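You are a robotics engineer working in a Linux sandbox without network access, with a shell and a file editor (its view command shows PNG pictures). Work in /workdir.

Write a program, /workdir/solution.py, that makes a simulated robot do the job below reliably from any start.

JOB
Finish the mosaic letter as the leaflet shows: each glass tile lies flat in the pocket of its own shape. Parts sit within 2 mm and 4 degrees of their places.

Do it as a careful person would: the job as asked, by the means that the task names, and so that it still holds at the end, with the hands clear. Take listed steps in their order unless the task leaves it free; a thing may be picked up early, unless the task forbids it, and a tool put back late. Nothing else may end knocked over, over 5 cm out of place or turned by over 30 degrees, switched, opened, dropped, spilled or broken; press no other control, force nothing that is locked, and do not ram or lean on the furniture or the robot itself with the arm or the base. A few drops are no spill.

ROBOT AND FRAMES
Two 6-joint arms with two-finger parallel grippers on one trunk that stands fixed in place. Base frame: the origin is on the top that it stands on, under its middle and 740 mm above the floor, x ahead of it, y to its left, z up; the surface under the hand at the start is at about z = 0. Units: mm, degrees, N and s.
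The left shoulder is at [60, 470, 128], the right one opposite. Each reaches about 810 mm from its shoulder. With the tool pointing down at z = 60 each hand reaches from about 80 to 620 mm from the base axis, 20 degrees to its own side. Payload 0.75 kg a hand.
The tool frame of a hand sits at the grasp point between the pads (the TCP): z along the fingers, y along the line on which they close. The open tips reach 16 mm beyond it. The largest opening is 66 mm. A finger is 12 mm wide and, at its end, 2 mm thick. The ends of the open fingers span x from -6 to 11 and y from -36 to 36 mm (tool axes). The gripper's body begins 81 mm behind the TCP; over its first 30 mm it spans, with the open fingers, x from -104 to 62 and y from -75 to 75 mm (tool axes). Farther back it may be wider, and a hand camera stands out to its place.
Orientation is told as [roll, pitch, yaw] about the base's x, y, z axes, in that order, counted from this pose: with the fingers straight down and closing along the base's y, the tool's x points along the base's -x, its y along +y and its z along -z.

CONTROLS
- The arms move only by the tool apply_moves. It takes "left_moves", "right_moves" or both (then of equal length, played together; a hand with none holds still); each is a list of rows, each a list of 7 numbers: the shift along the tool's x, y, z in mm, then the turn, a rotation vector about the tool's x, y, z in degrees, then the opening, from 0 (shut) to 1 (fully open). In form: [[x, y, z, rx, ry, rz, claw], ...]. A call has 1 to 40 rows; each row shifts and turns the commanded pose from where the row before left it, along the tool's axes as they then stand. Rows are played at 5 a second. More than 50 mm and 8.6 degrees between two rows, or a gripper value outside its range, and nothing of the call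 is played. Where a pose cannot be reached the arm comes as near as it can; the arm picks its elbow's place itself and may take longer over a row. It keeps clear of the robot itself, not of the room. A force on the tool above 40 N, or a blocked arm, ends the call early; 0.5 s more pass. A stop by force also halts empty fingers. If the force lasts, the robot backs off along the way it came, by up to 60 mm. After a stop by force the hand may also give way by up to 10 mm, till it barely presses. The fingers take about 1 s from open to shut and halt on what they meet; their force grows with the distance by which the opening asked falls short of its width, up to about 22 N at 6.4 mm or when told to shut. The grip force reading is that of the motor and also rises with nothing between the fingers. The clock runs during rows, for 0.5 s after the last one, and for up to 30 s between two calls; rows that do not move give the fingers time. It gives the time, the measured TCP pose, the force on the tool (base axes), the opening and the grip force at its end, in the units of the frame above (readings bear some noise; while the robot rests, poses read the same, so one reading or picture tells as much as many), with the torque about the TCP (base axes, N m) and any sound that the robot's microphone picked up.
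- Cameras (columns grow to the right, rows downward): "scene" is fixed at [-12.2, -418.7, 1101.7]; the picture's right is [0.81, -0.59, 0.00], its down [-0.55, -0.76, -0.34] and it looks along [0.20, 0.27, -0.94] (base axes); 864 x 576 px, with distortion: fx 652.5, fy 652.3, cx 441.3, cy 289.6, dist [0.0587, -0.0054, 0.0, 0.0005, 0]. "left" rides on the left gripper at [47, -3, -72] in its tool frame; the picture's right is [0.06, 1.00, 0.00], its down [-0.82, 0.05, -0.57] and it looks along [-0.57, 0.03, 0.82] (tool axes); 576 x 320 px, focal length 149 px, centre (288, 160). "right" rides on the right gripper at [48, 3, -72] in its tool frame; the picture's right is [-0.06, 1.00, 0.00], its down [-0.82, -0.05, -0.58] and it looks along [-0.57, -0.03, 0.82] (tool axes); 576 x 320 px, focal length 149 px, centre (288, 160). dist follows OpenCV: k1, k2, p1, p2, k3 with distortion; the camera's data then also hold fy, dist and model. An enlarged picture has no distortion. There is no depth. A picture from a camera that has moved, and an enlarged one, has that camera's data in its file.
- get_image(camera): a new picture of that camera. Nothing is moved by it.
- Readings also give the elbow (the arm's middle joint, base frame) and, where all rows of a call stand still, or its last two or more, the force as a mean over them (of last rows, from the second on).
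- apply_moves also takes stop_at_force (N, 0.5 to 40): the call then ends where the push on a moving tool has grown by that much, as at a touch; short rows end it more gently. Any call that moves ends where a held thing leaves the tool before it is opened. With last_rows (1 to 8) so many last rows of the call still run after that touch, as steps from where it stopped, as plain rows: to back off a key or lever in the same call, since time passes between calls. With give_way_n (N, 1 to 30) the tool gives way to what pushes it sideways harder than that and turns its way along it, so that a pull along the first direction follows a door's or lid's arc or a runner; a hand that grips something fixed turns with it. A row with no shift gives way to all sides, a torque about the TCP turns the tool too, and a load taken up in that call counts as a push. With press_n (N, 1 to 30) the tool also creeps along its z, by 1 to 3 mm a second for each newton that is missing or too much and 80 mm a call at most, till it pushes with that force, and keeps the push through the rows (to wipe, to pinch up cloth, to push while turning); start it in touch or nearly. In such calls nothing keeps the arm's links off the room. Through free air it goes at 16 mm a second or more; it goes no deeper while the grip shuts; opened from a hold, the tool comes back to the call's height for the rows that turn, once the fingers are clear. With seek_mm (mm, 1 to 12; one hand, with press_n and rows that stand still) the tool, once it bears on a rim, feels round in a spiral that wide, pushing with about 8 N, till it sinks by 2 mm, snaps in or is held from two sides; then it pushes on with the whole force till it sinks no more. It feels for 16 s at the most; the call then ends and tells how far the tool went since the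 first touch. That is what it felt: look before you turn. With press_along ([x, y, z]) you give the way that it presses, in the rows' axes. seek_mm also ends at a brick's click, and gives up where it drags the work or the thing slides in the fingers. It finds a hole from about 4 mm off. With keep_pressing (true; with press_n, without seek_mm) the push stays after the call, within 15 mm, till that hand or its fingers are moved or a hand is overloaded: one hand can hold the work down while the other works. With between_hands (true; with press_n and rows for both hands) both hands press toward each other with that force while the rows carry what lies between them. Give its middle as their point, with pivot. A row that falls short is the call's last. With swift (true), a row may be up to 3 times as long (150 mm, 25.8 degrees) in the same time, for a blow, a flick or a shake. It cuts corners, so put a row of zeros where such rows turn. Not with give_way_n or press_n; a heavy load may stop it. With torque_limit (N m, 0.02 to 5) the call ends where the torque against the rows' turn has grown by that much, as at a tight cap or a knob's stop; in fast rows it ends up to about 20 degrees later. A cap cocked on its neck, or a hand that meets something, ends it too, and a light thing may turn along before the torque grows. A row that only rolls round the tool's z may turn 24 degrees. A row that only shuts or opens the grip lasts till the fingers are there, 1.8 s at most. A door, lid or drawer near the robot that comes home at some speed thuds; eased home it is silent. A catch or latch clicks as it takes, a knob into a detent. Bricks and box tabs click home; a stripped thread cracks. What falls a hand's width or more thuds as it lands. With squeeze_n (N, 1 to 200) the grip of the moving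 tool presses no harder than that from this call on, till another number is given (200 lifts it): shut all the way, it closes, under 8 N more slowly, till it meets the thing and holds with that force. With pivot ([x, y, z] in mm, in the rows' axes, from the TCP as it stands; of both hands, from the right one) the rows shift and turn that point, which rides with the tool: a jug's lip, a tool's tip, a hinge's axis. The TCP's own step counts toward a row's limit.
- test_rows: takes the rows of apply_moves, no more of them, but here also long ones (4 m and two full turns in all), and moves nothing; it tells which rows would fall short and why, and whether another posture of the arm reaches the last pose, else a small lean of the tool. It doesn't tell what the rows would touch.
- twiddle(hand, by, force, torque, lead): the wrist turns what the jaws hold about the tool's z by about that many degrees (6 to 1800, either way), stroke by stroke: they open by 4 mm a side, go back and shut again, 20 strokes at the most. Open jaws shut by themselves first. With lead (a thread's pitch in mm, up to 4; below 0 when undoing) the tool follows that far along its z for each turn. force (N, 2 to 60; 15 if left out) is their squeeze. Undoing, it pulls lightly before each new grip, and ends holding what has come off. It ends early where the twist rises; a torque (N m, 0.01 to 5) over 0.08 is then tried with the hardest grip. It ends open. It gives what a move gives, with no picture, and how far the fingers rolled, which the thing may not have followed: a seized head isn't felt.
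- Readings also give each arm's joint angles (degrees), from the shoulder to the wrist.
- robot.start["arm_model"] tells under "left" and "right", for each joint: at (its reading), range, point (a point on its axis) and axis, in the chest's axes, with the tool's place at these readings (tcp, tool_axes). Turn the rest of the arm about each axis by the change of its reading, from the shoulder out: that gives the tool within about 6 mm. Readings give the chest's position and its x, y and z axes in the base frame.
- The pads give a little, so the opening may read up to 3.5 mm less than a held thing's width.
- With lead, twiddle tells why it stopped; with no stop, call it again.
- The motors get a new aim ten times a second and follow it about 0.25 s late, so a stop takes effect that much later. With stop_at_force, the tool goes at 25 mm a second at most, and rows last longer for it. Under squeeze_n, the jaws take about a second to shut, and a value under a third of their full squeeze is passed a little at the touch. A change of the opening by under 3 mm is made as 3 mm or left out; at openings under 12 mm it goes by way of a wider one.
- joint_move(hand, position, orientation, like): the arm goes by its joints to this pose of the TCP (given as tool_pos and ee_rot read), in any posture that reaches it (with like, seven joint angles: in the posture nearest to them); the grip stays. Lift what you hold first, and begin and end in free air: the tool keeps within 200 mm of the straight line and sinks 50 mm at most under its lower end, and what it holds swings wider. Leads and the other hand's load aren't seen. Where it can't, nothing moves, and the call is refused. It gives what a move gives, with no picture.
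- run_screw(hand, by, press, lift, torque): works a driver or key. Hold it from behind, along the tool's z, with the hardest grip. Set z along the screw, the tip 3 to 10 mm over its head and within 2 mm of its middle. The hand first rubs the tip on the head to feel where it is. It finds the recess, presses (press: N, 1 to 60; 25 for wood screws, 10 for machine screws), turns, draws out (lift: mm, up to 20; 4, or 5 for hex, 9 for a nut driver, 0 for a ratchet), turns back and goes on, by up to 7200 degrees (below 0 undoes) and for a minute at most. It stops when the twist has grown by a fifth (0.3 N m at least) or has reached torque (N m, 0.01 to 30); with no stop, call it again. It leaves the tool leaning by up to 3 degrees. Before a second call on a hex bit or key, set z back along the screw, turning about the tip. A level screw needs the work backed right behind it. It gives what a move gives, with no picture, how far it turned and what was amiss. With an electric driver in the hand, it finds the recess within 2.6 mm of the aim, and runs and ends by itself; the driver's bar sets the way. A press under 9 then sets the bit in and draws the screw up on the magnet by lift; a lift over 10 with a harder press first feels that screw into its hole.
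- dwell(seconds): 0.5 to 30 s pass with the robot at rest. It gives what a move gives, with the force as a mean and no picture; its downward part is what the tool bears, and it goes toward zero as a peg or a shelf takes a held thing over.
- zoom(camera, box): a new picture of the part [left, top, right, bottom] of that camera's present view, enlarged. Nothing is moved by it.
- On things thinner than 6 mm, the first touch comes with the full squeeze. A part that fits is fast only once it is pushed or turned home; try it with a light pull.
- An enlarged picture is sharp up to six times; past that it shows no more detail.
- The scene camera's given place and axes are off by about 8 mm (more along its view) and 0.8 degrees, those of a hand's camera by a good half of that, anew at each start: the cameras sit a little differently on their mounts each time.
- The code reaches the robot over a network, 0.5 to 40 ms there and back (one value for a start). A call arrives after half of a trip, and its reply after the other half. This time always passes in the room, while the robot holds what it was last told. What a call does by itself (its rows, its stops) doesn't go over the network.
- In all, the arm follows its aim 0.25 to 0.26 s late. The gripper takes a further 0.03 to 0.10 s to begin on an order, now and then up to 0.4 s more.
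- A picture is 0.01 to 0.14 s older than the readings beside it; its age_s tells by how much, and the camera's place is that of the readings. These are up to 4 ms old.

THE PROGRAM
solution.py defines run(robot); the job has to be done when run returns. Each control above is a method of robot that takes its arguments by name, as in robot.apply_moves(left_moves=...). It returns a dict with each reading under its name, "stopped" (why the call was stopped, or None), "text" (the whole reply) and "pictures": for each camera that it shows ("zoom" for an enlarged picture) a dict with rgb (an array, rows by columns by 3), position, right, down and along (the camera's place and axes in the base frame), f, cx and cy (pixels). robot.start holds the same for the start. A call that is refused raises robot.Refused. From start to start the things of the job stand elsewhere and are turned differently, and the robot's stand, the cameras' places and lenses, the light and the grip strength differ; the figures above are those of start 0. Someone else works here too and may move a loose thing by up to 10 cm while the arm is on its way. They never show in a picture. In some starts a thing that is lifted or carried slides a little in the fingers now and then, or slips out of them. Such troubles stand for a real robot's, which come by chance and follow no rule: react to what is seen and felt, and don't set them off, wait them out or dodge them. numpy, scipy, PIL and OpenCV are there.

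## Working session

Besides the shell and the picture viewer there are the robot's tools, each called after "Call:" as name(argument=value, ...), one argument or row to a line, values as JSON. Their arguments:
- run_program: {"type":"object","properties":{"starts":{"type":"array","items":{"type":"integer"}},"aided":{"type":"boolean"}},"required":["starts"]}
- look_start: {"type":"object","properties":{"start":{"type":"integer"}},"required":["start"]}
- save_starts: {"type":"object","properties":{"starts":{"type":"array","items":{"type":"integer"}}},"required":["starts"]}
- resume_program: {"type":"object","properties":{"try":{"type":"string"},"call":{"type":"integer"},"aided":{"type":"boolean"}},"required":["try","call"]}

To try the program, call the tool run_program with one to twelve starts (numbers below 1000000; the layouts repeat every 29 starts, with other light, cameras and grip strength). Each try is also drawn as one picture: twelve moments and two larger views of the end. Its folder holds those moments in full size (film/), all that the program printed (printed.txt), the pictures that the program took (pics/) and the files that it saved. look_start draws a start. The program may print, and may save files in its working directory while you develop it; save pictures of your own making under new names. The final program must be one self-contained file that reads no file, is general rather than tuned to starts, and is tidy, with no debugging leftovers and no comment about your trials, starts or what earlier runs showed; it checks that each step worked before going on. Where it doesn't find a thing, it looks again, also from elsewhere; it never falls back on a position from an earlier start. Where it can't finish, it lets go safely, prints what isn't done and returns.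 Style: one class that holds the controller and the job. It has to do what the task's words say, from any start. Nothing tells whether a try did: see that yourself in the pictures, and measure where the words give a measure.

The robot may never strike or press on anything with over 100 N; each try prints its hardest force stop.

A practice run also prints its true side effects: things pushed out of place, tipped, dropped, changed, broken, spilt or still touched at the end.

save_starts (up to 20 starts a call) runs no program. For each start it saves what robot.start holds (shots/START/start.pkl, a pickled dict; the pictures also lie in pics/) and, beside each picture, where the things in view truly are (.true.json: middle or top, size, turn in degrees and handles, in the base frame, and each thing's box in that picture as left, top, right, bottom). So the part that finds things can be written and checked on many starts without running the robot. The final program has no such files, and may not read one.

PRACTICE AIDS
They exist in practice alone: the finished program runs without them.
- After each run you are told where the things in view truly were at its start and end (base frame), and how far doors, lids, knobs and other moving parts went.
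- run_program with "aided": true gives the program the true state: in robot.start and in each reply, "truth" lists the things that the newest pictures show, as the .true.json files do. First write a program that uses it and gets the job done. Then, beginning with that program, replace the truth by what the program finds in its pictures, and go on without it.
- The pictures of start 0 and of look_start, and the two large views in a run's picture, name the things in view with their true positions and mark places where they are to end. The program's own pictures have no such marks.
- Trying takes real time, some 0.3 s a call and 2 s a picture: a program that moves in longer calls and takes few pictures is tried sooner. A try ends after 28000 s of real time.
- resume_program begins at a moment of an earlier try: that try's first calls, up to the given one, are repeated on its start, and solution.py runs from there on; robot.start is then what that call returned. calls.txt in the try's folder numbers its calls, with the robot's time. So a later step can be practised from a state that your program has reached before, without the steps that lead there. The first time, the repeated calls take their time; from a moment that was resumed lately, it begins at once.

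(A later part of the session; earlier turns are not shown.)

View /workdir/dev/view/all0.png

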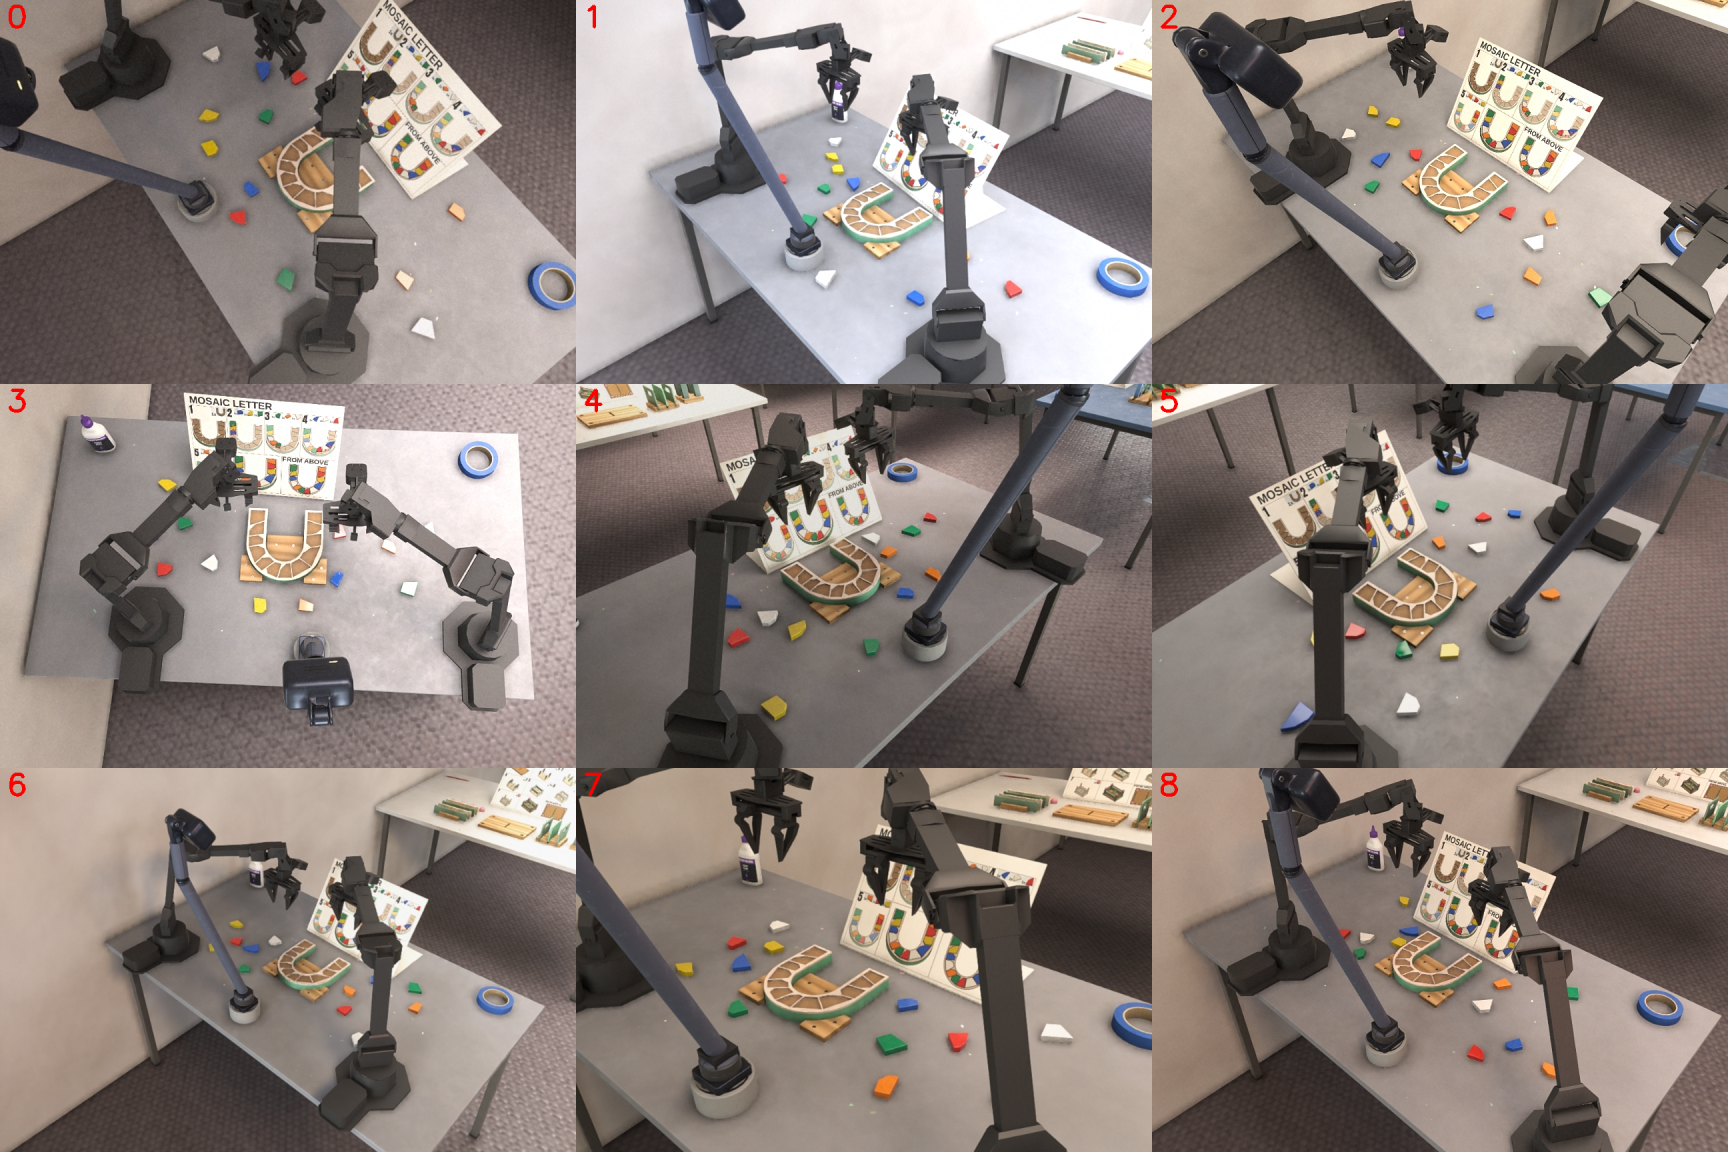

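View /workdir/dev/view/all1.png

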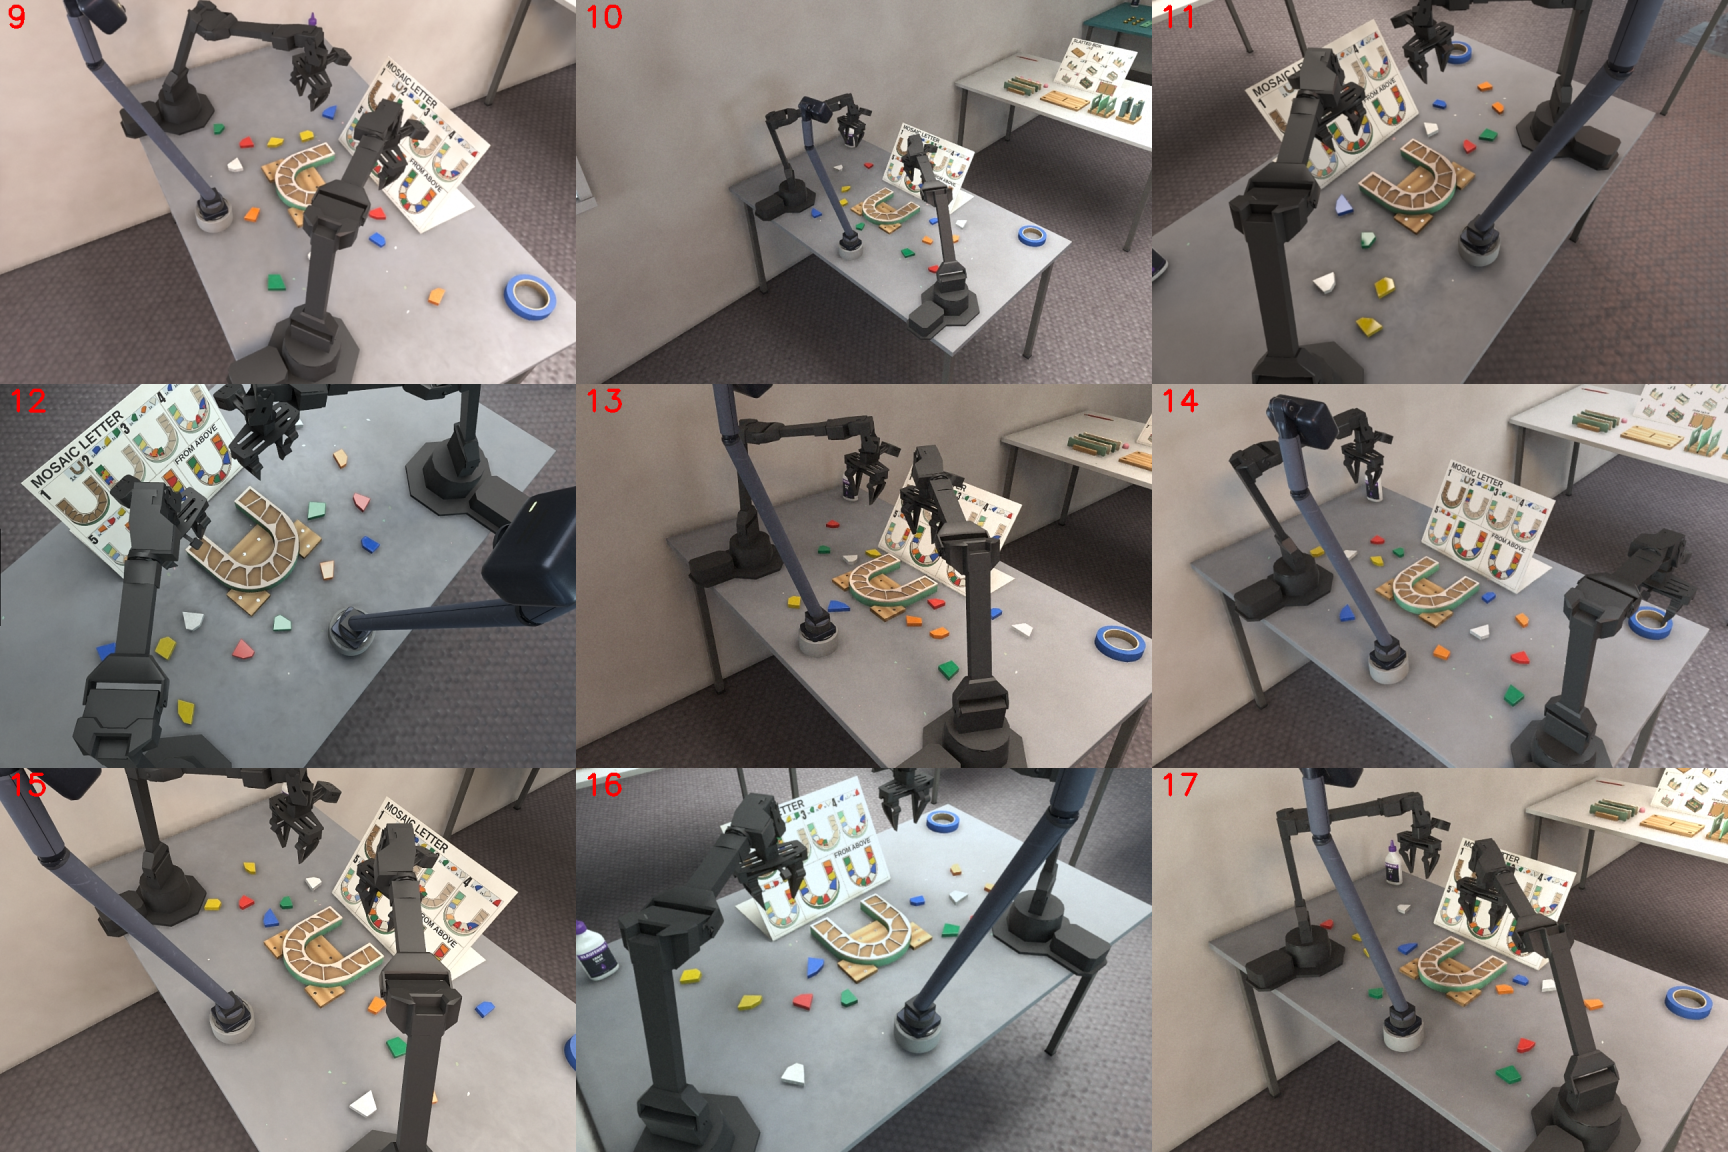

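```bash
cd /workdir; python3 -c "
import pickle,json,numpy as np
from collections import defaultdict
for i in range(32):
    T={}
    oth={}
    for c in ['scene','left','right']:
        for x in json.load(open(f'shots/{i}/pics/000_{c}.true.json'))['things']:
            if x['name']=='glass tile': T[tuple(x['centre'])]=x
            else: oth[x['name']]=x
    print(i,len(T),oth['mosaic letter blank']['centre'][:2],oth['mosaic letter blank']['yaw'],oth['leaflet']['centre'][:2],' '.join('%d,%d'%tuple(x['centre'][:2]) for x in T.values()))
    if i<3: print([x['size'][:2] for x in T.values()])
    assert all(x['tilt']==0 for x in T.values())
"
cat > solution.py <<'EOF'
import numpy as np, pickle
def run(robot):
    out={}
    p=robot.start['pictures']['scene']
    def proj(P):
        d=np.array(P)-p['position']; z=d@p['along']
        return p['cx']+p['f']*(d@p['right'])/z, p['cy']+p['f']*(d@p['down'])/z
    for t in robot.start['truth'] if isinstance(robot.start['truth'],list) else []:
        print(t)
    print(type(robot.start['truth']))
    print([m for m in dir(robot) if not m.startswith('_')])
    r=robot.zoom(camera='scene',box=[480,50,700,290]); print(r['text'], {k:v for k,v in r['pictures']['zoom'].items() if k!='rgb'}, r['pictures']['zoom']['rgb'].shape)
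    r=robot.zoom(camera='scene',box=[370,200,550,350]); print(r['text'], {k:v for k,v in r['pictures']['zoom'].items() if k!='rgb'}, r['pictures']['zoom']['rgb'].shape)
    r=robot.zoom(camera='left',box=[144,0,432,160]); print(r['text'], {k:v for k,v in r['pictures']['zoom'].items() if k!='rgb'}, r['pictures']['zoom']['rgb'].shape)
    r=robot.zoom(camera='left',box=[0,0,576,320]); print(r['text'], {k:v for k,v in r['pictures']['zoom'].items() if k!='rgb'}, r['pictures']['zoom']['rgb'].shape)
    r=robot.zoom(camera='left',box=[100,140,300,320]); print(r['text'], {k:v for k,v in r['pictures']['zoom'].items() if k!='rgb'}, r['pictures']['zoom']['rgb'].shape)
    r=robot.get_image(camera='left'); print(r['text'], r.keys())
    r=robot.apply_moves(left_moves=[[0,0,-10,0,0,0,1]]); print(r['text'], r.keys(), r['pictures'].keys())
    r=robot.test_rows(left_moves=[[0,0,-10,0,0,0,1]]); print(r['text'], r.keys())
    r=robot.dwell(seconds=0.5); print(r['text'], r.keys())
EOF
```

```text
0 12 [302.0, -110.0] -90.0 [573.0, -109.0] 76,-296 155,204 132,-43 270,376 536,-406 288,114 60,-91 275,-582 369,247 106,119 433,165 309,-463
[[41.0, 46.0], [41.0, 43.0], [41.0, 32.0], [48.0, 51.0], [52.0, 39.0], [40.0, 44.0], [38.0, 42.0], [55.0, 54.0], [56.0, 60.0], [41.0, 41.0], [41.0, 41.0], [41.0, 34.0]]
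1 11 [252.0, -10.0] -90.0 [499.0, 2.0] 90,119 354,352 118,-300 432,430 316,-268 225,217 315,-426 -2,-103 313,180 323,278 153,353
[[41.0, 46.0], [41.0, 43.0], [41.0, 32.0], [48.0, 51.0], [52.0, 39.0], [40.0, 44.0], [38.0, 42.0], [55.0, 54.0], [56.0, 60.0], [41.0, 41.0], [41.0, 41.0]]
2 12 [302.0, 90.0] -90.0 [570.0, 91.0] 306,-403 337,531 75,-230 201,497 406,-182 120,268 340,-83 312,-193 207,336 350,436 301,269 231,-255
[[41.0, 46.0], [41.0, 43.0], [41.0, 32.0], [48.0, 51.0], [52.0, 39.0], [40.0, 44.0], [38.0, 42.0], [55.0, 54.0], [56.0, 60.0], [41.0, 41.0], [41.0, 41.0], [41.0, 34.0]]
3 12 [302.0, 90.0] -90.0 [562.0, 156.0] 197,-273 484,455 212,-67 240,307 314,-214 361,393 357,-68 370,-321 316,487 121,152 218,435 129,20
4 12 [302.0, -10.0] -90.0 [537.0, -98.0] 316,-313 225,183 137,-92 312,213 139,-200 73,93 325,-418 369,-195 421,250 91,335 299,298 288,-185
5 12 [252.0, 40.0] -90.0 [497.0, 11.0] 433,-305 334,289 226,-418 62,289 -23,-177 159,191 292,-337 228,-212 219,433 74,127 281,217 323,-162
6 12 [302.0, -10.0] -90.0 [577.0, -54.0] 479,-351 319,389 422,-223 348,203 315,-193 149,163 231,-238 158,-356 255,226 162,344 241,307 396,-402
7 12 [302.0, 90.0] -90.0 [577.0, -22.0] 265,-139 172,380 379,-93 449,369 173,-200 152,167 345,-233 476,-364 268,299 365,300 319,388 270,-367
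8 12 [302.0, 140.0] -90.0 [551.0, 154.0] 489,-222 500,456 226,-222 269,393 225,-336 206,342 142,-174 285,-71 394,309 324,291 233,463 387,-64
9 12 [302.0, -10.0] -90.0 [568.0, -88.0] 67,-267 277,191 366,-272 128,161 403,-481 140,336 409,-196 199,-247 501,239 380,174 192,233 97,-38
10 12 [302.0, 90.0] -90.0 [577.0, 80.0] 158,-175 287,351 396,-117 389,523 362,-256 136,90 155,-317 466,-218 61,305 202,278 517,432 276,-184
11 12 [252.0, -60.0] -90.0 [538.0, -82.0] 204,-338 71,299 413,-365 221,295 255,-465 227,151 228,-264 362,-249 349,118 105,216 441,199 350,-530
12 12 [302.0, -10.0] -90.0 [567.0, 29.0] 249,-183 160,359 99,-198 291,208 300,-336 130,84 186,-272 459,-341 371,381 288,288 151,183 130,-84
13 12 [302.0, 90.0] -90.0 [543.0, 86.0] 191,-282 391,258 455,-200 310,281 273,-165 279,383 363,-66 453,-298 126,97 45,189 410,510 254,-86
14 12 [302.0, 140.0] -90.0 [576.0, 137.0] 134,-289 304,378 399,-18 273,476 377,-152 391,360 248,-233 261,-90 65,244 207,570 394,467 132,-66
15 12 [302.0, 40.0] -90.0 [549.0, -6.0] 275,-270 323,444 510,-317 442,269 248,-384 328,251 387,-184 121,-318 255,224 154,370 230,323 306,-164
16 11 [302.0, -110.0] -90.0 [551.0, -111.0] 181,-291 294,240 333,-311 70,258 369,-510 165,61 269,-417 301,62 453,308 225,146 237,-517
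17 12 [302.0, 90.0] -90.0 [565.0, 120.0] 67,-273 237,439 391,-86 472,474 320,-76 72,181 171,-248 423,-167 289,280 207,353 220,586 433,-292
18 12 [252.0, 140.0] -90.0 [533.0, 124.0] 168,-58 388,533 230,-148 301,318 295,-216 56,239 328,-120 9,-102 218,338 218,502 339,614 280,-42
19 12 [302.0, -10.0] -90.0 [574.0, 28.0] 337,-182 269,385 239,-186 185,235 257,-395 420,191 42,-268 144,58 315,259 170,342 420,277 423,-306
20 11 [302.0, 90.0] -90.0 [569.0, 119.0] 302,-365 288,532 311,-229 75,235 399,-129 344,250 124,-212 199,-161 248,283 139,309 385,-264
21 12 [302.0, -10.0] -90.0 [567.0, -71.0] 406,-224 413,182 210,-179 23,303 424,-327 410,278 199,-431 265,-289 278,172 342,285 159,275 88,-239
22 12 [302.0, -10.0] -90.0 [577.0, -64.0] 218,-399 443,241 303,-173 35,314 380,-171 244,210 368,-418 87,-122 354,256 220,312 471,328 258,-249
23 12 [302.0, 90.0] -90.0 [569.0, 127.0] 369,-394 335,556 411,-120 248,423 528,-139 76,313 356,-303 238,-93 352,350 255,251 433,488 247,-229
24 12 [252.0, -10.0] -90.0 [519.0, -54.0] 400,-343 5,123 289,-242 406,328 266,-330 306,341 295,-487 29,-92 194,414 256,163 306,277 99,-280
25 12 [302.0, -110.0] -90.0 [581.0, -156.0] 147,-364 129,246 257,-484 261,377 396,-481 62,-103 401,-599 91,-200 320,191 421,57 291,97 395,-386
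26 12 [302.0, -10.0] -90.0 [556.0, 58.0] 103,-239 355,297 241,-212 357,378 286,-285 207,377 359,-224 146,-356 344,164 124,221 130,52 100,-141
27 12 [302.0, -10.0] -90.0 [551.0, 68.0] 341,-177 293,417 274,-262 134,320 426,-266 190,469 184,-394 238,-186 373,195 380,310 152,140 123,-192
28 12 [302.0, 40.0] -90.0 [576.0, 92.0] 150,-285 369,497 115,-349 289,269 43,-111 222,203 399,-295 331,-169 99,146 309,356 453,375 464,-164
29 12 [302.0, -110.0] -90.0 [573.0, -109.0] 76,-296 155,204 132,-43 270,376 536,-406 288,114 60,-91 275,-582 369,247 106,119 433,165 309,-463
30 11 [252.0, -10.0] -90.0 [499.0, 2.0] 354,352 118,-300 432,430 316,-268 225,217 315,-426 -2,-103 313,180 323,278 153,353 181,-382
31 12 [302.0, 90.0] -90.0 [570.0, 90.0] 306,-403 337,531 75,-230 201,497 406,-182 120,268 340,-83 312,-193 207,336 350,436 301,269 231,-255
```

Call:
run_program(
  starts=[2],
  aided=true,
)

```text
start 2: the program ran to its end; ended at 2 s after 9 calls; force stops 0; side effects: none; picture: runs/004_start2/film.png
truly, at the start (base frame, mm): glass tile middle [306.0, -403.0, 7.0], turned 73.0 degrees; glass tile middle [337.0, 531.0, 7.0], turned -147.0 degrees; glass tile middle [75.0, -230.0, 7.0], turned 139.0 degrees; glass tile middle [201.0, 497.0, 7.0], turned -79.0 degrees; glass tile middle [406.0, -182.0, 7.0], turned 11.0 degrees; glass tile middle [120.0, 268.0, 7.0], turned -53.0 degrees; glass tile middle [340.0, -83.0, 7.0], turned -80.0 degrees; glass tile middle [312.0, -193.0, 7.0], turned 117.0 degrees; glass tile middle [207.0, 336.0, 7.0], turned -49.0 degrees; glass tile middle [350.0, 436.0, 7.0], turned 102.0 degrees; glass tile middle [301.0, 269.0, 7.0], turned -131.0 degrees; glass tile middle [231.0, -255.0, 7.0], turned 103.0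 degrees; masking tape middle [600.0, -480.0, 13.0], turned -40.0 degrees; mosaic letter blank middle [302.0, 90.0, 16.0], turned -90.0 degrees; leaflet middle [570.0, 91.0, 133.0], turned -88.0 degrees
truly, at the end (base frame, mm): glass tile middle [306.0, -403.0, 7.0], turned 73.0 degrees; glass tile middle [337.0, 531.0, 7.0], turned -147.0 degrees; glass tile middle [75.0, -230.0, 7.0], turned 139.0 degrees; glass tile middle [201.0, 497.0, 7.0], turned -79.0 degrees; glass tile middle [406.0, -182.0, 7.0], turned 11.0 degrees; glass tile middle [120.0, 268.0, 7.0], turned -53.0 degrees; glass tile middle [340.0, -83.0, 7.0], turned -80.0 degrees; glass tile middle [312.0, -193.0, 7.0], turned 117.0 degrees; glass tile middle [207.0, 336.0, 7.0], turned -49.0 degrees; glass tile middle [350.0, 436.0, 7.0], turned 102.0 degrees; glass tile middle [301.0, 269.0, 7.0], turned -131.0 degrees; glass tile middle [231.0, -255.0, 7.0], turned 103.0 degrees; masking tape middle [600.0, -480.0, 13.0], turned -40.0 degrees; mosaic letter blank middle [302.0, 90.0, 16.0], turned -90.0 degrees; leaflet middle [570.0, 91.0, 133.0], turned -88.0 degrees

taken dict_keys(['stopped', 'text', 'taken', 'truth', 'pictures'])
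time: 0.9
left_tool_pos: [317.0, 273.2, 272.8]
left_ee_rot: [0.4, 0.6, -0.1]
left_ft_force: [-7.7, 4.1, -8.1]
left_ft_torque: [-0.16, -0.29, 0.01]
left_opening: 66.0
left_gripper_force: 0.0
left_joint angles: [37.4, -5.7, 0.0, 88.1, 0.1, 98.5, 37.3]
left_elbow: [83.0, 451.8, 431.9]
right_tool_pos: [395.6, -470.3, 204.2]
right_ee_rot: [-0.1, 0.7, -0.1]
right_ft_force: [-2.8, -0.4, -1.6]
right_ft_torque: [0.01, -0.24, 0.02]
right_opening: 66.0
right_gripper_force: 0.1
right_joint angles: [0.0, -3.8, 0.0, 99.0, -0.1, 85.5, 0.1]
right_elbow: [98.9, -469.9, 431.0]
left joints allow a turn about the tool's z of: [210.0, -130.0]
chest position: [0.0, 0.0, 128.0]
chest axes: [[1.0, 0.0, 0.0], [0.0, 1.0, 0.0], [0.0, 0.0, 1.0]] dict_keys(['stopped', 'text', 'time', 'left_tool_pos', 'left_ee_rot', 'left_ft_force', 'left_ft_torque', 'left_opening', 'left_gripper_force', 'left_joint angles', 'left_elbow', 'right_tool_pos', 'right_ee_rot', 'right_ft_force', 'right_ft_torque', 'right_opening', 'right_gripper_force', 'right_joint angles', 'right_elbow', "left joints allow a turn about the tool's z of", 'chest position', 'chest axes', 'truth', 'pictures']) dict_keys([])
every row is in reach dict_keys(['stopped', 'text', 'every row is in reach', 'truth', 'pictures'])
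time: 1.9
left_tool_pos: [317.1, 273.2, 273.3]
left_ee_rot: [0.4, 0.6, -0.1]
left_ft_force: [-4.9, 3.9, -8.0]
left_mean force: [-6.19, 3.58, -8.11]
left_ft_torque: [-0.15, -0.34, 0.0]
left_opening: 66.0
left_gripper_force: 0.1
left_joint angles: [37.4, -5.7, 0.0, 88.0, 0.1, 98.5, 37.3]
left_elbow: [83.0, 451.8, 431.9]
right_tool_pos: [395.6, -470.3, 204.3]
right_ee_rot: [-0.1, 0.7, -0.1]
right_ft_force: [-3.0, -0.7, -1.1]
right_mean force: [-3.02, -0.52, -1.87]
right_ft_torque: [-0.01, -0.24, 0.01]
right_opening: 66.0
right_gripper_force: 0.0
right_joint angles: [0.1, -3.8, 0.0, 99.0, -0.1, 85.5, 0.1]
right_elbow: [98.9, -469.9, 431.0]
chest position: [0.0, 0.0, 128.0]
chest axes: [[1.0, 0.0, 0.0], [0.0, 1.0, 0.0], [0.0, 0.0, 1.0]] dict_keys(['stopped', 'text', 'time', 'left_tool_pos', 'left_ee_rot', 'left_ft_force', 'left_mean force', 'left_ft_torque', 'left_opening', 'left_gripper_force', 'left_joint angles', 'left_elbow', 'right_tool_pos', 'right_ee_rot', 'right_ft_force', 'right_mean force', 'right_ft_torque', 'right_opening', 'right_gripper_force', 'right_joint angles', 'right_elbow', 'chest position', 'chest axes', 'truth', 'pictures'])
```

```bash
cd /workdir; ls -R runs/004_start2; head -c 5000 runs/004_start2/printed.txt; cat runs/004_start2/calls.txt
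```

```text
runs/004_start2:
calls.txt
film
film.png
pics
printed.txt
solution.py

runs/004_start2/film:
00_0s.png
01_0s.png
02_0s.png
03_0s.png
04_0s.png
05_0s.png
06_2s.png
07_2s.png
08_2s.png
09_2s.png
10_2s.png
11_2s.png

runs/004_start2/pics:
000_left.json
000_left.png
000_right.json
000_right.png
000_scene.json
000_scene.png
001_zoom.json
001_zoom.png
002_zoom.json
002_zoom.png
003_zoom.json
003_zoom.png
004_zoom.json
004_zoom.png
005_zoom.json
005_zoom.png
006_left.json
006_left.png
{'name': 'glass tile', 'centre': [306.0, -403.0, 7.0], 'size': [41.0, 46.0, 13.0], 'yaw': 73.0, 'tilt': 0, 'foot_top_z': [0.0, 13.0]}
{'name': 'glass tile', 'centre': [337.0, 531.0, 7.0], 'size': [41.0, 43.0, 13.0], 'yaw': -147.0, 'tilt': 0, 'foot_top_z': [0.0, 13.0]}
{'name': 'glass tile', 'centre': [75.0, -230.0, 7.0], 'size': [41.0, 32.0, 13.0], 'yaw': 139.0, 'tilt': 0, 'foot_top_z': [0.0, 13.0]}
{'name': 'glass tile', 'centre': [201.0, 497.0, 7.0], 'size': [48.0, 51.0, 13.0], 'yaw': -79.0, 'tilt': 0, 'foot_top_z': [0.0, 13.0]}
{'name': 'glass tile', 'centre': [406.0, -182.0, 7.0], 'size': [52.0, 39.0, 13.0], 'yaw': 11.0, 'tilt': 0, 'foot_top_z': [0.0, 13.0]}
{'name': 'glass tile', 'centre': [120.0, 268.0, 7.0], 'size': [40.0, 44.0, 13.0], 'yaw': -53.0, 'tilt': 0, 'foot_top_z': [0.0, 13.0]}
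{'name': 'glass tile', 'centre': [340.0, -83.0, 7.0], 'size': [38.0, 42.0, 13.0], 'yaw': -80.0, 'tilt': 0, 'foot_top_z': [0.0, 13.0]}
{'name': 'glass tile', 'centre': [312.0, -193.0, 7.0], 'size': [55.0, 54.0, 13.0], 'yaw': 117.0, 'tilt': 0, 'foot_top_z': [0.0, 13.0]}
{'name': 'glass tile', 'centre': [207.0, 336.0, 7.0], 'size': [56.0, 60.0, 13.0], 'yaw': -49.0, 'tilt': 0, 'foot_top_z': [0.0, 13.0]}
{'name': 'glass tile', 'centre': [350.0, 436.0, 7.0], 'size': [41.0, 41.0, 13.0], 'yaw': 102.0, 'tilt': 0, 'foot_top_z': [0.0, 13.0]}
{'name': 'glass tile', 'centre': [301.0, 269.0, 7.0], 'size': [41.0, 41.0, 13.0], 'yaw': -131.0, 'tilt': 0, 'foot_top_z': [0.0, 13.0]}
{'name': 'glass tile', 'centre': [231.0, -255.0, 7.0], 'size': [41.0, 34.0, 13.0], 'yaw': 103.0, 'tilt': 0, 'foot_top_z': [0.0, 13.0]}
{'name': 'masking tape', 'centre': [600.0, -480.0, 13.0], 'size': [112.0, 112.0, 25.0], 'yaw': -40.0, 'tilt': 0, 'foot_top_z': [0.0, 25.0]}
{'name': 'mosaic letter blank', 'centre': [302.0, 90.0, 16.0], 'size': [222.0, 216.0, 31.0], 'yaw': -90.0, 'tilt': 0, 'foot_top_z': [0.0, 31.0]}
{'name': 'leaflet', 'centre': [570.0, 91.0, 133.0], 'size': [420.0, 193.0, 265.0], 'yaw': -88.0, 'tilt': 0, 'foot_top_z': [0.0, 265.0]}
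<class 'list'>
['Refused', 'start']
2.42 times; it has an f, cx and cy of its own {'position': array([-228.4, -416.2,  939.4]), 'right': array([ 0.71  , -0.7042,  0.    ]), 'down': array([-0.5601, -0.5646, -0.6063]), 'along': array([ 0.427 ,  0.4304, -0.7953]), 'f': 1428.6, 'cx': 75.8, 'cy': 574.9, 'age_s': 0.071} (576, 864, 3)
3.84 times; it has an f, cx and cy of its own {'position': array([-228.4, -416.2,  939.4]), 'right': array([ 0.71  , -0.7042,  0.    ]), 'down': array([-0.5601, -0.5646, -0.6063]), 'along': array([ 0.427 ,  0.4304, -0.7953]), 'f': 2266.2, 'cx': 360.3, 'cy': 343.7, 'age_s': 0.087} (576, 864, 3)
2.00 times; it has an f, cx and cy of its own {'position': array([270.6, 268.9, 337.4]), 'right': array([-0.0584,  0.9983,  0.0059]), 'down': array([0.8213, 0.0447, 0.5689]), 'along': array([ 0.5676,  0.038 , -0.8225]), 'f': 298.8, 'cx': 288.0, 'cy': 320.0, 'age_s': 0.097} (320, 576, 3)
1.00 times; it has an f, cx and cy of its own {'position': array([270.6, 268.9, 337.4]), 'right': array([-0.0584,  0.9983,  0.0059]), 'down': array([0.8213, 0.0447, 0.5689]), 'along': array([ 0.5676,  0.038 , -0.8225]), 'f': 149.4, 'cx': 288.0, 'cy': 160.0, 'age_s': 0.084} (320, 576, 3)
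1.78 times; it has an f, cx and cy of its own {'position': array([270.6, 268.9, 337.4]), 'right': array([-0.0584,  0.9983,  0.0059]), 'down': array([0.8213, 0.0447, 0.5689]), 'along': array([ 0.5676,  0.038 , -0.8225]), 'f': 265.6, 'cx': 444.4, 'cy': 35.6, 'age_s': 0.071} (320, 576, 3)
taken dict_keys(['stopped', 'text', 'taken', 'truth', 'pictures'])
time: 0.9
left_tool_pos: [317.0, 273.2, 272.8]
left_ee_rot: [0.4, 0.6, -0.1]
left_ft_force: [-7.7, 4.1, -8.1]
left_ft_torque: [-0.16, -0.29, 0.01]
left_opening: 66.0
left_gripper_force: 0.0
left_joint angles: [37.4, -5.7, 0.0, 88.1, 0.1, 98.5, 37.3]
left_elbow: [83.0, 451.8, 431.9]
right_tool_pos: [395.6, -470.3, 204.2]
right_ee_rot: [-0.1, 0.7, -0.1]
right_ft_force: [-2.8, -0.4, -1.6]
right_ft_torque: [0.01, -0.24, 0.02]
right_opening: 66.0
right_gripper_force: 0.1
right_joint angles: [0.0, -3.8, 0.0, 99.0, -0.1, 85.5, 0.1]
right_elbow: [98.9, -469.9, 431.0]
left joints allow a turn about the tool's z of: [210.0, -130.0]
chest position: [0.0, 0.0, 128.0]
chest axes: [[1.0, 0.0, 0.0], [0.0, 1.0, 0.0], [0.0, 0.0, 1.0]] dict_keys(['stopped', 'text', 'time', 'left_tool_pos', 'left_ee_rot', 'left_ft_force', 'left_ft_torque', 'left_opening', 'left_gripper_force', 'left_joint angles', 'left_elbow', 'right_tool_pos', 'right_ee_rot', 'right_ft_force', 'right_ft_torque', 'right_opening', 'right_gripper_force', 'right_joint angles', 'right_elbow', "left joints allow a turn about the tool's z of", 'chest position', 'chest axes', 'truth', 'pictures']) dict_keys([])
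every row is in reach dict_keys(['stopped', 'text', 'every row is in reach', 'truth', 'pictures'])
time: 1.9
left_tool_pos: [317.1, 273.2, 273.3]
left_ee_rot: [0.4, 0.6, -0.1]
left_ft_force: [-4.9, 3.9, -8.0]
left_mean force: [-6.19, 3.58, 1 0.0 s zoom
2 0.1 s zoom
3 0.1 s zoom
4 0.1 s zoom
5 0.1 s zoom
6 0.2 s get_image
7 0.9 s apply_moves
8 0.9 s test_rows
9 1.9 s dwell
```

View /workdir/runs/004_start2/film.png

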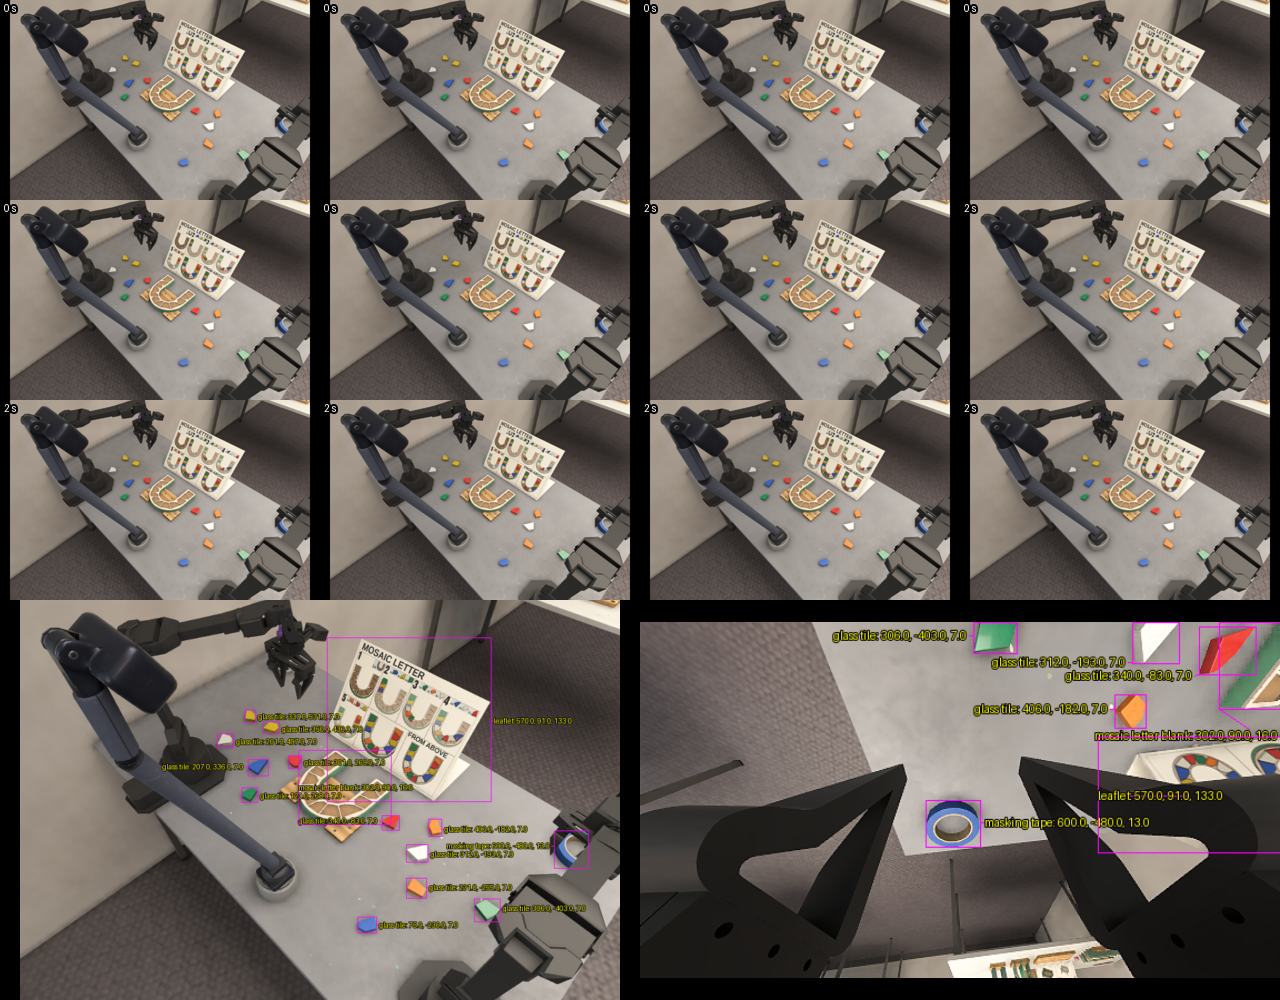

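View /workdir/runs/004_start2/pics/001_zoom.png

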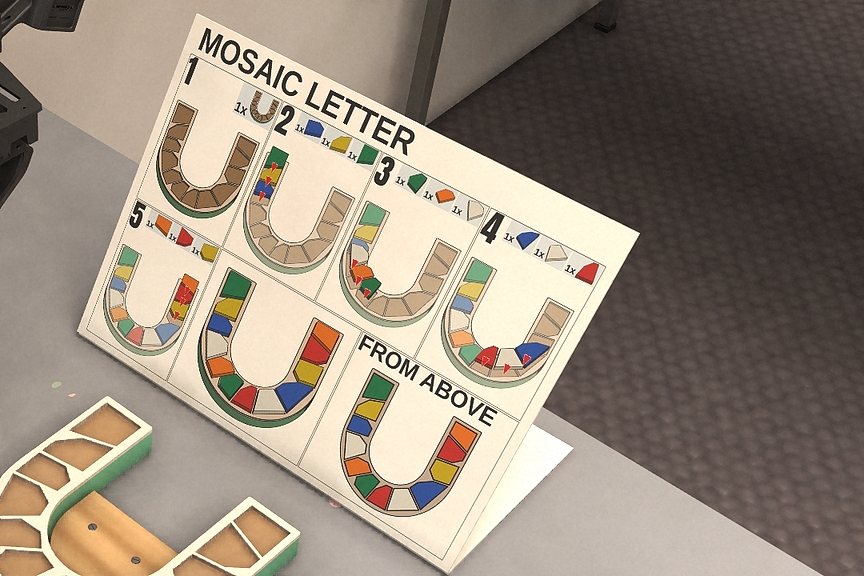

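View /workdir/runs/004_start2/pics/002_zoom.png

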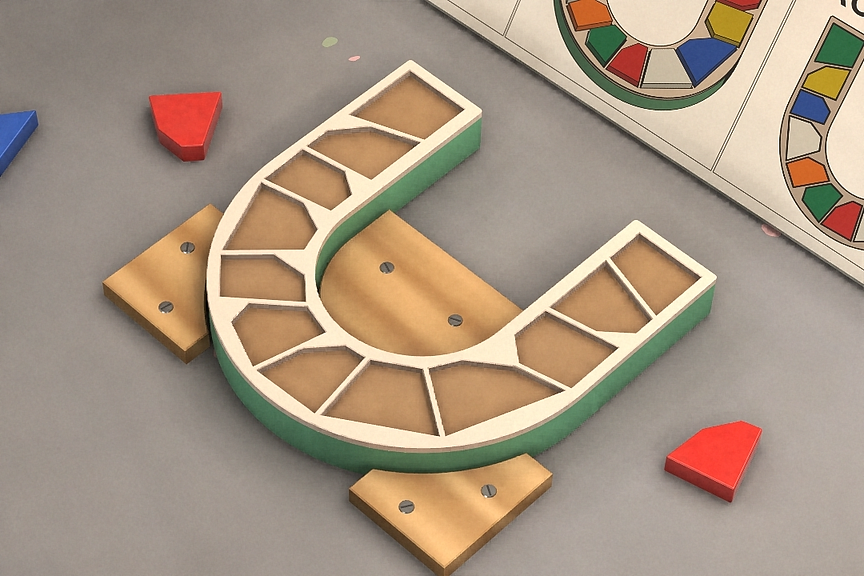

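View /workdir/runs/004_start2/pics/003_zoom.png

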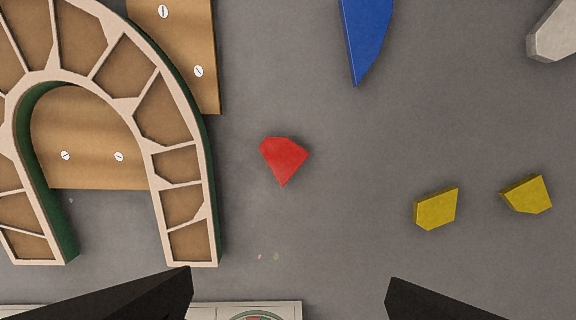

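```bash
cd /workdir; cat > dev/lib.py <<'EOF'
import numpy as np, pickle, cv2, time
from scipy.spatial.transform import Rotation as Rot
R0=np.diag([-1.,1,-1])
def rot(e): return Rot.from_euler('xyz',e,degrees=True).as_matrix()@R0
def eul(R): return Rot.from_matrix(R@R0).as_euler('xyz',degrees=True)
class Dev:
    def __init__(s,robot):
        s.robot=robot; s.last=robot.start; s.log=[]
        s.cmd={h:s.pose(h) for h in ('left','right')}
        s.claw={'left':1.,'right':1.}
    def pose(s,h): return np.array(s.last[h+'_tool_pos']),rot(s.last[h+'_ee_rot'])
    def rec(s,tag,r,**k):
        d={a:b for a,b in r.items() if a not in('pictures',)}; d['tag']=tag; d['cmd']=dict(s.cmd); d.update(k); s.log.append(d)
    def path(s,h,poses,tag='',claw=None,step=40,astep=8,hold=0,**k):
        if claw is not None: s.claw[h]=claw
        p,R=s.cmd[h]; rows=[]
        for p1,R1 in poses:
            p1=np.array(p1,float)
            rv=Rot.from_matrix(R.T@R1).as_rotvec(degrees=True)
            n=max(1,int(np.ceil(max(np.linalg.norm(p1-p)/step,np.linalg.norm(rv)/astep))))
            d=(p1-p)/n
            for i in range(n):
                rows.append([float(x) for x in (*(R.T@d),*(rv/n),s.claw[h])])
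                R=R@Rot.from_rotvec(rv/n,degrees=True).as_matrix()
            p=p1
        rows+=[[0,0,0,0,0,0,s.claw[h]]]*hold
        s.cmd[h]=(p,R)
        for i in range(0,len(rows),40):
            s.last=s.robot.apply_moves(**{h+'_moves':rows[i:i+40]},**k)
            if s.last['stopped']: print('STOPPED',tag,s.last['stopped']); break
        s.rec(tag,s.last,hand=h)
        return s.last
    def go(s,h,p,e,**k): return s.path(h,[(p,rot(e))],**k)
    def show(s,h,tag=''):
        p,R=s.pose(h); print(tag,'cmd',s.cmd[h][0].round(1),eul(s.cmd[h][1]).round(1),'err',(p-s.cmd[h][0]).round(1),(eul(R)-eul(s.cmd[h][1])).round(1),s.last[h+'_joint angles'],s.last[h+'_ft_force'])
    def zoom(s,cam,box,tag=''):
        r=s.robot.zoom(camera=cam,box=[float(x) for x in box]); p=r['pictures']['zoom']
        s.rec(tag,s.last,pic={k:v for k,v in p.items() if k!='rgb'},cam=cam,box=box,truth=r.get('truth')); return p
    def image(s,cam,tag=''):
        r=s.robot.get_image(camera=cam); p=r['pictures'][cam]
        s.rec(tag,s.last,pic={k:v for k,v in p.items() if k!='rgb'},cam=cam,box=None,truth=r.get('truth')); return p
    def save(s): pickle.dump(s.log,open('log.pkl','wb'))
def proj(p,P):
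    d=np.array(P,float)-p['position']; z=d@p['along']
    return np.stack([p['cx']+p['f']*(d@p['right'])/z, p['cy']+p['f']*(d@p['down'])/z],-1)
EOF
cat > dev/e1.py <<'EOF'
def run(robot):
    D=Dev(robot); t0=time.time()
    T=robot.start['truth']; B=[t for t in T if t['name'].startswith('mosaic')][0]['centre']
    D.go('right',[330,-470,260],[0,0,0]); D.show('right')
    D.go('left',[330,470,260],[0,0,0]); D.show('left')
    sc=robot.start['pictures']['scene']
    for dx in (-70,0,70):
        for dy in (-55,55):
            u,v=proj(sc,[B[0]+dx,B[1]+dy,30]); D.zoom('scene',[u-72,v-48,u+72,v+48],'sceneblank')
    h='left'
    print('t',time.time()-t0)
    # hand views of the blank
    for (dx,dy,z,yaw) in [(0,60,130,0),(0,0,130,0),(-40,-50,130,0),(-40,40,130,-90),(-20,0,200,0)]:
        D.go(h,[B[0]+dx-40,B[1]+dy,z],[0,0,yaw],hold=2); D.show(h)
        D.image(h,'hb')
        for (u,v) in [(144,53),(288,53),(432,53),(288,140)]:
            D.zoom(h,[u-96,v-53.33,u+96,v+53.33],'hb')
    print('t',time.time()-t0)
    P=np.array([B[0],B[1],120.])
    D.go(h,P,[0,0,0]); D.show(h,'base')
    for ax in range(3):
        for d in [1]*8+[-1]*12+[1]*4:
            P=P.copy(); P[ax]+=d
            D.go(h,P,[0,0,0],tag='small'); D.show(h,'ax%d'%ax)
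    for i in range(4):
        D.last=robot.dwell(seconds=1); D.show(h,'dwell')
    print('t',time.time()-t0)
    D.save()
EOF
cat dev/lib.py dev/e1.py > solution.py
```

```text
(no output)
```

Call:
run_program(
  starts=[3],
  aided=true,
)

```text
start 3: the program crashed; ended at 7 s after 11 calls; force stops 0; side effects: none; picture: runs/005_start3/film.png
truly, at the start (base frame, mm): glass tile middle [197.0, -273.0, 7.0], turned 74.0 degrees; glass tile middle [484.0, 455.0, 7.0], turned -141.0 degrees; glass tile middle [212.0, -67.0, 7.0], turned -36.0 degrees; glass tile middle [240.0, 307.0, 7.0], turned -162.0 degrees; glass tile middle [314.0, -214.0, 7.0], turned -155.0 degrees; glass tile middle [361.0, 393.0, 7.0], turned -141.0 degrees; glass tile middle [357.0, -68.0, 7.0], turned -79.0 degrees; glass tile middle [370.0, -321.0, 7.0], turned 91.0 degrees; glass tile middle [316.0, 487.0, 7.0], turned 96.0 degrees; glass tile middle [121.0, 152.0, 7.0], turned -5.0 degrees; glass tile middle [218.0, 435.0, 7.0], turned -84.0 degrees; glass tile middle [129.0, 20.0, 7.0], turned 86.0 degrees; mosaic letter blank middle [302.0, 90.0, 16.0], turned -90.0 degrees; leaflet middle [562.0, 156.0, 133.0], turned -93.0 degrees
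truly, at the end (base frame, mm): glass tile middle [197.0, -273.0, 7.0], turned 74.0 degrees; glass tile middle [484.0, 455.0, 7.0], turned -141.0 degrees; glass tile middle [212.0, -67.0, 7.0], turned -36.0 degrees; glass tile middle [240.0, 307.0, 7.0], turned -162.0 degrees; glass tile middle [314.0, -214.0, 7.0], turned -155.0 degrees; glass tile middle [361.0, 393.0, 7.0], turned -141.0 degrees; glass tile middle [357.0, -68.0, 7.0], turned -79.0 degrees; glass tile middle [370.0, -321.0, 7.0], turned 91.0 degrees; glass tile middle [316.0, 487.0, 7.0], turned 96.0 degrees; glass tile middle [121.0, 152.0, 7.0], turned -5.0 degrees; glass tile middle [218.0, 435.0, 7.0], turned -84.0 degrees; glass tile middle [129.0, 20.0, 7.0], turned 86.0 degrees; mosaic letter blank middle [302.0, 90.0, 16.0], turned -90.0 degrees; leaflet middle [562.0, 156.0, 133.0], turned -93.0 degrees; masking tape middle [600.0, -480.0, 13.0], turned -40.0 degrees
 cmd [ 330. -470.  260.] [-0.  0.  0.] err [ 0.1 -0.6 -4.5] [0.8 1.  0.1] [-0.7, -16.0, 0.0, 101.7, 0.8, 95.3, -0.7] [6.3, 0.1, 3.2]
 cmd [330. 470. 260.] [ 0.  0. -0.] err [ 3.2 -2.3 -2.9] [-0.3  0.6 -0.2] [0.2, -15.7, 0.0, 101.2, 0.3, 95.1, 0.0] [9.6, -0.1, 3.0]
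t 8.508869647979736
 cmd [262. 150. 130.] [0. 0. 0.] err [-0.1  3.1  2.3] [ 0.2 -0.2 -0.1] [57.7, 5.7, 0.0, 101.4, -0.3, 72.9, 57.6] [-4.8, 9.3, -1.5]
Traceback (most recent call last):
  File "solution.py", line 62, in run
    D.zoom(h,[u-96,v-53.33,u+96,v+53.33],'hb')
    ~~~~~~^^^^^^^^^^^^^^^^^^^^^^^^^^^^^^^^^^^^
  File "solution.py", line 37, in zoom
    r=s.robot.zoom(camera=cam,box=[float(x) for x in box]); p=r['pictures']['zoom']
Refused: -0.3299999999999983 is not a number from 0 to 320
```

```bash
cd /workdir; sed -i 's/\[(144,53),(288,53),(432,53),(288,140)\]/[(144,54),(288,54),(432,54),(288,140)]/' dev/e1.py; cat dev/lib.py dev/e1.py > solution.py
```

```text
(no output)
```

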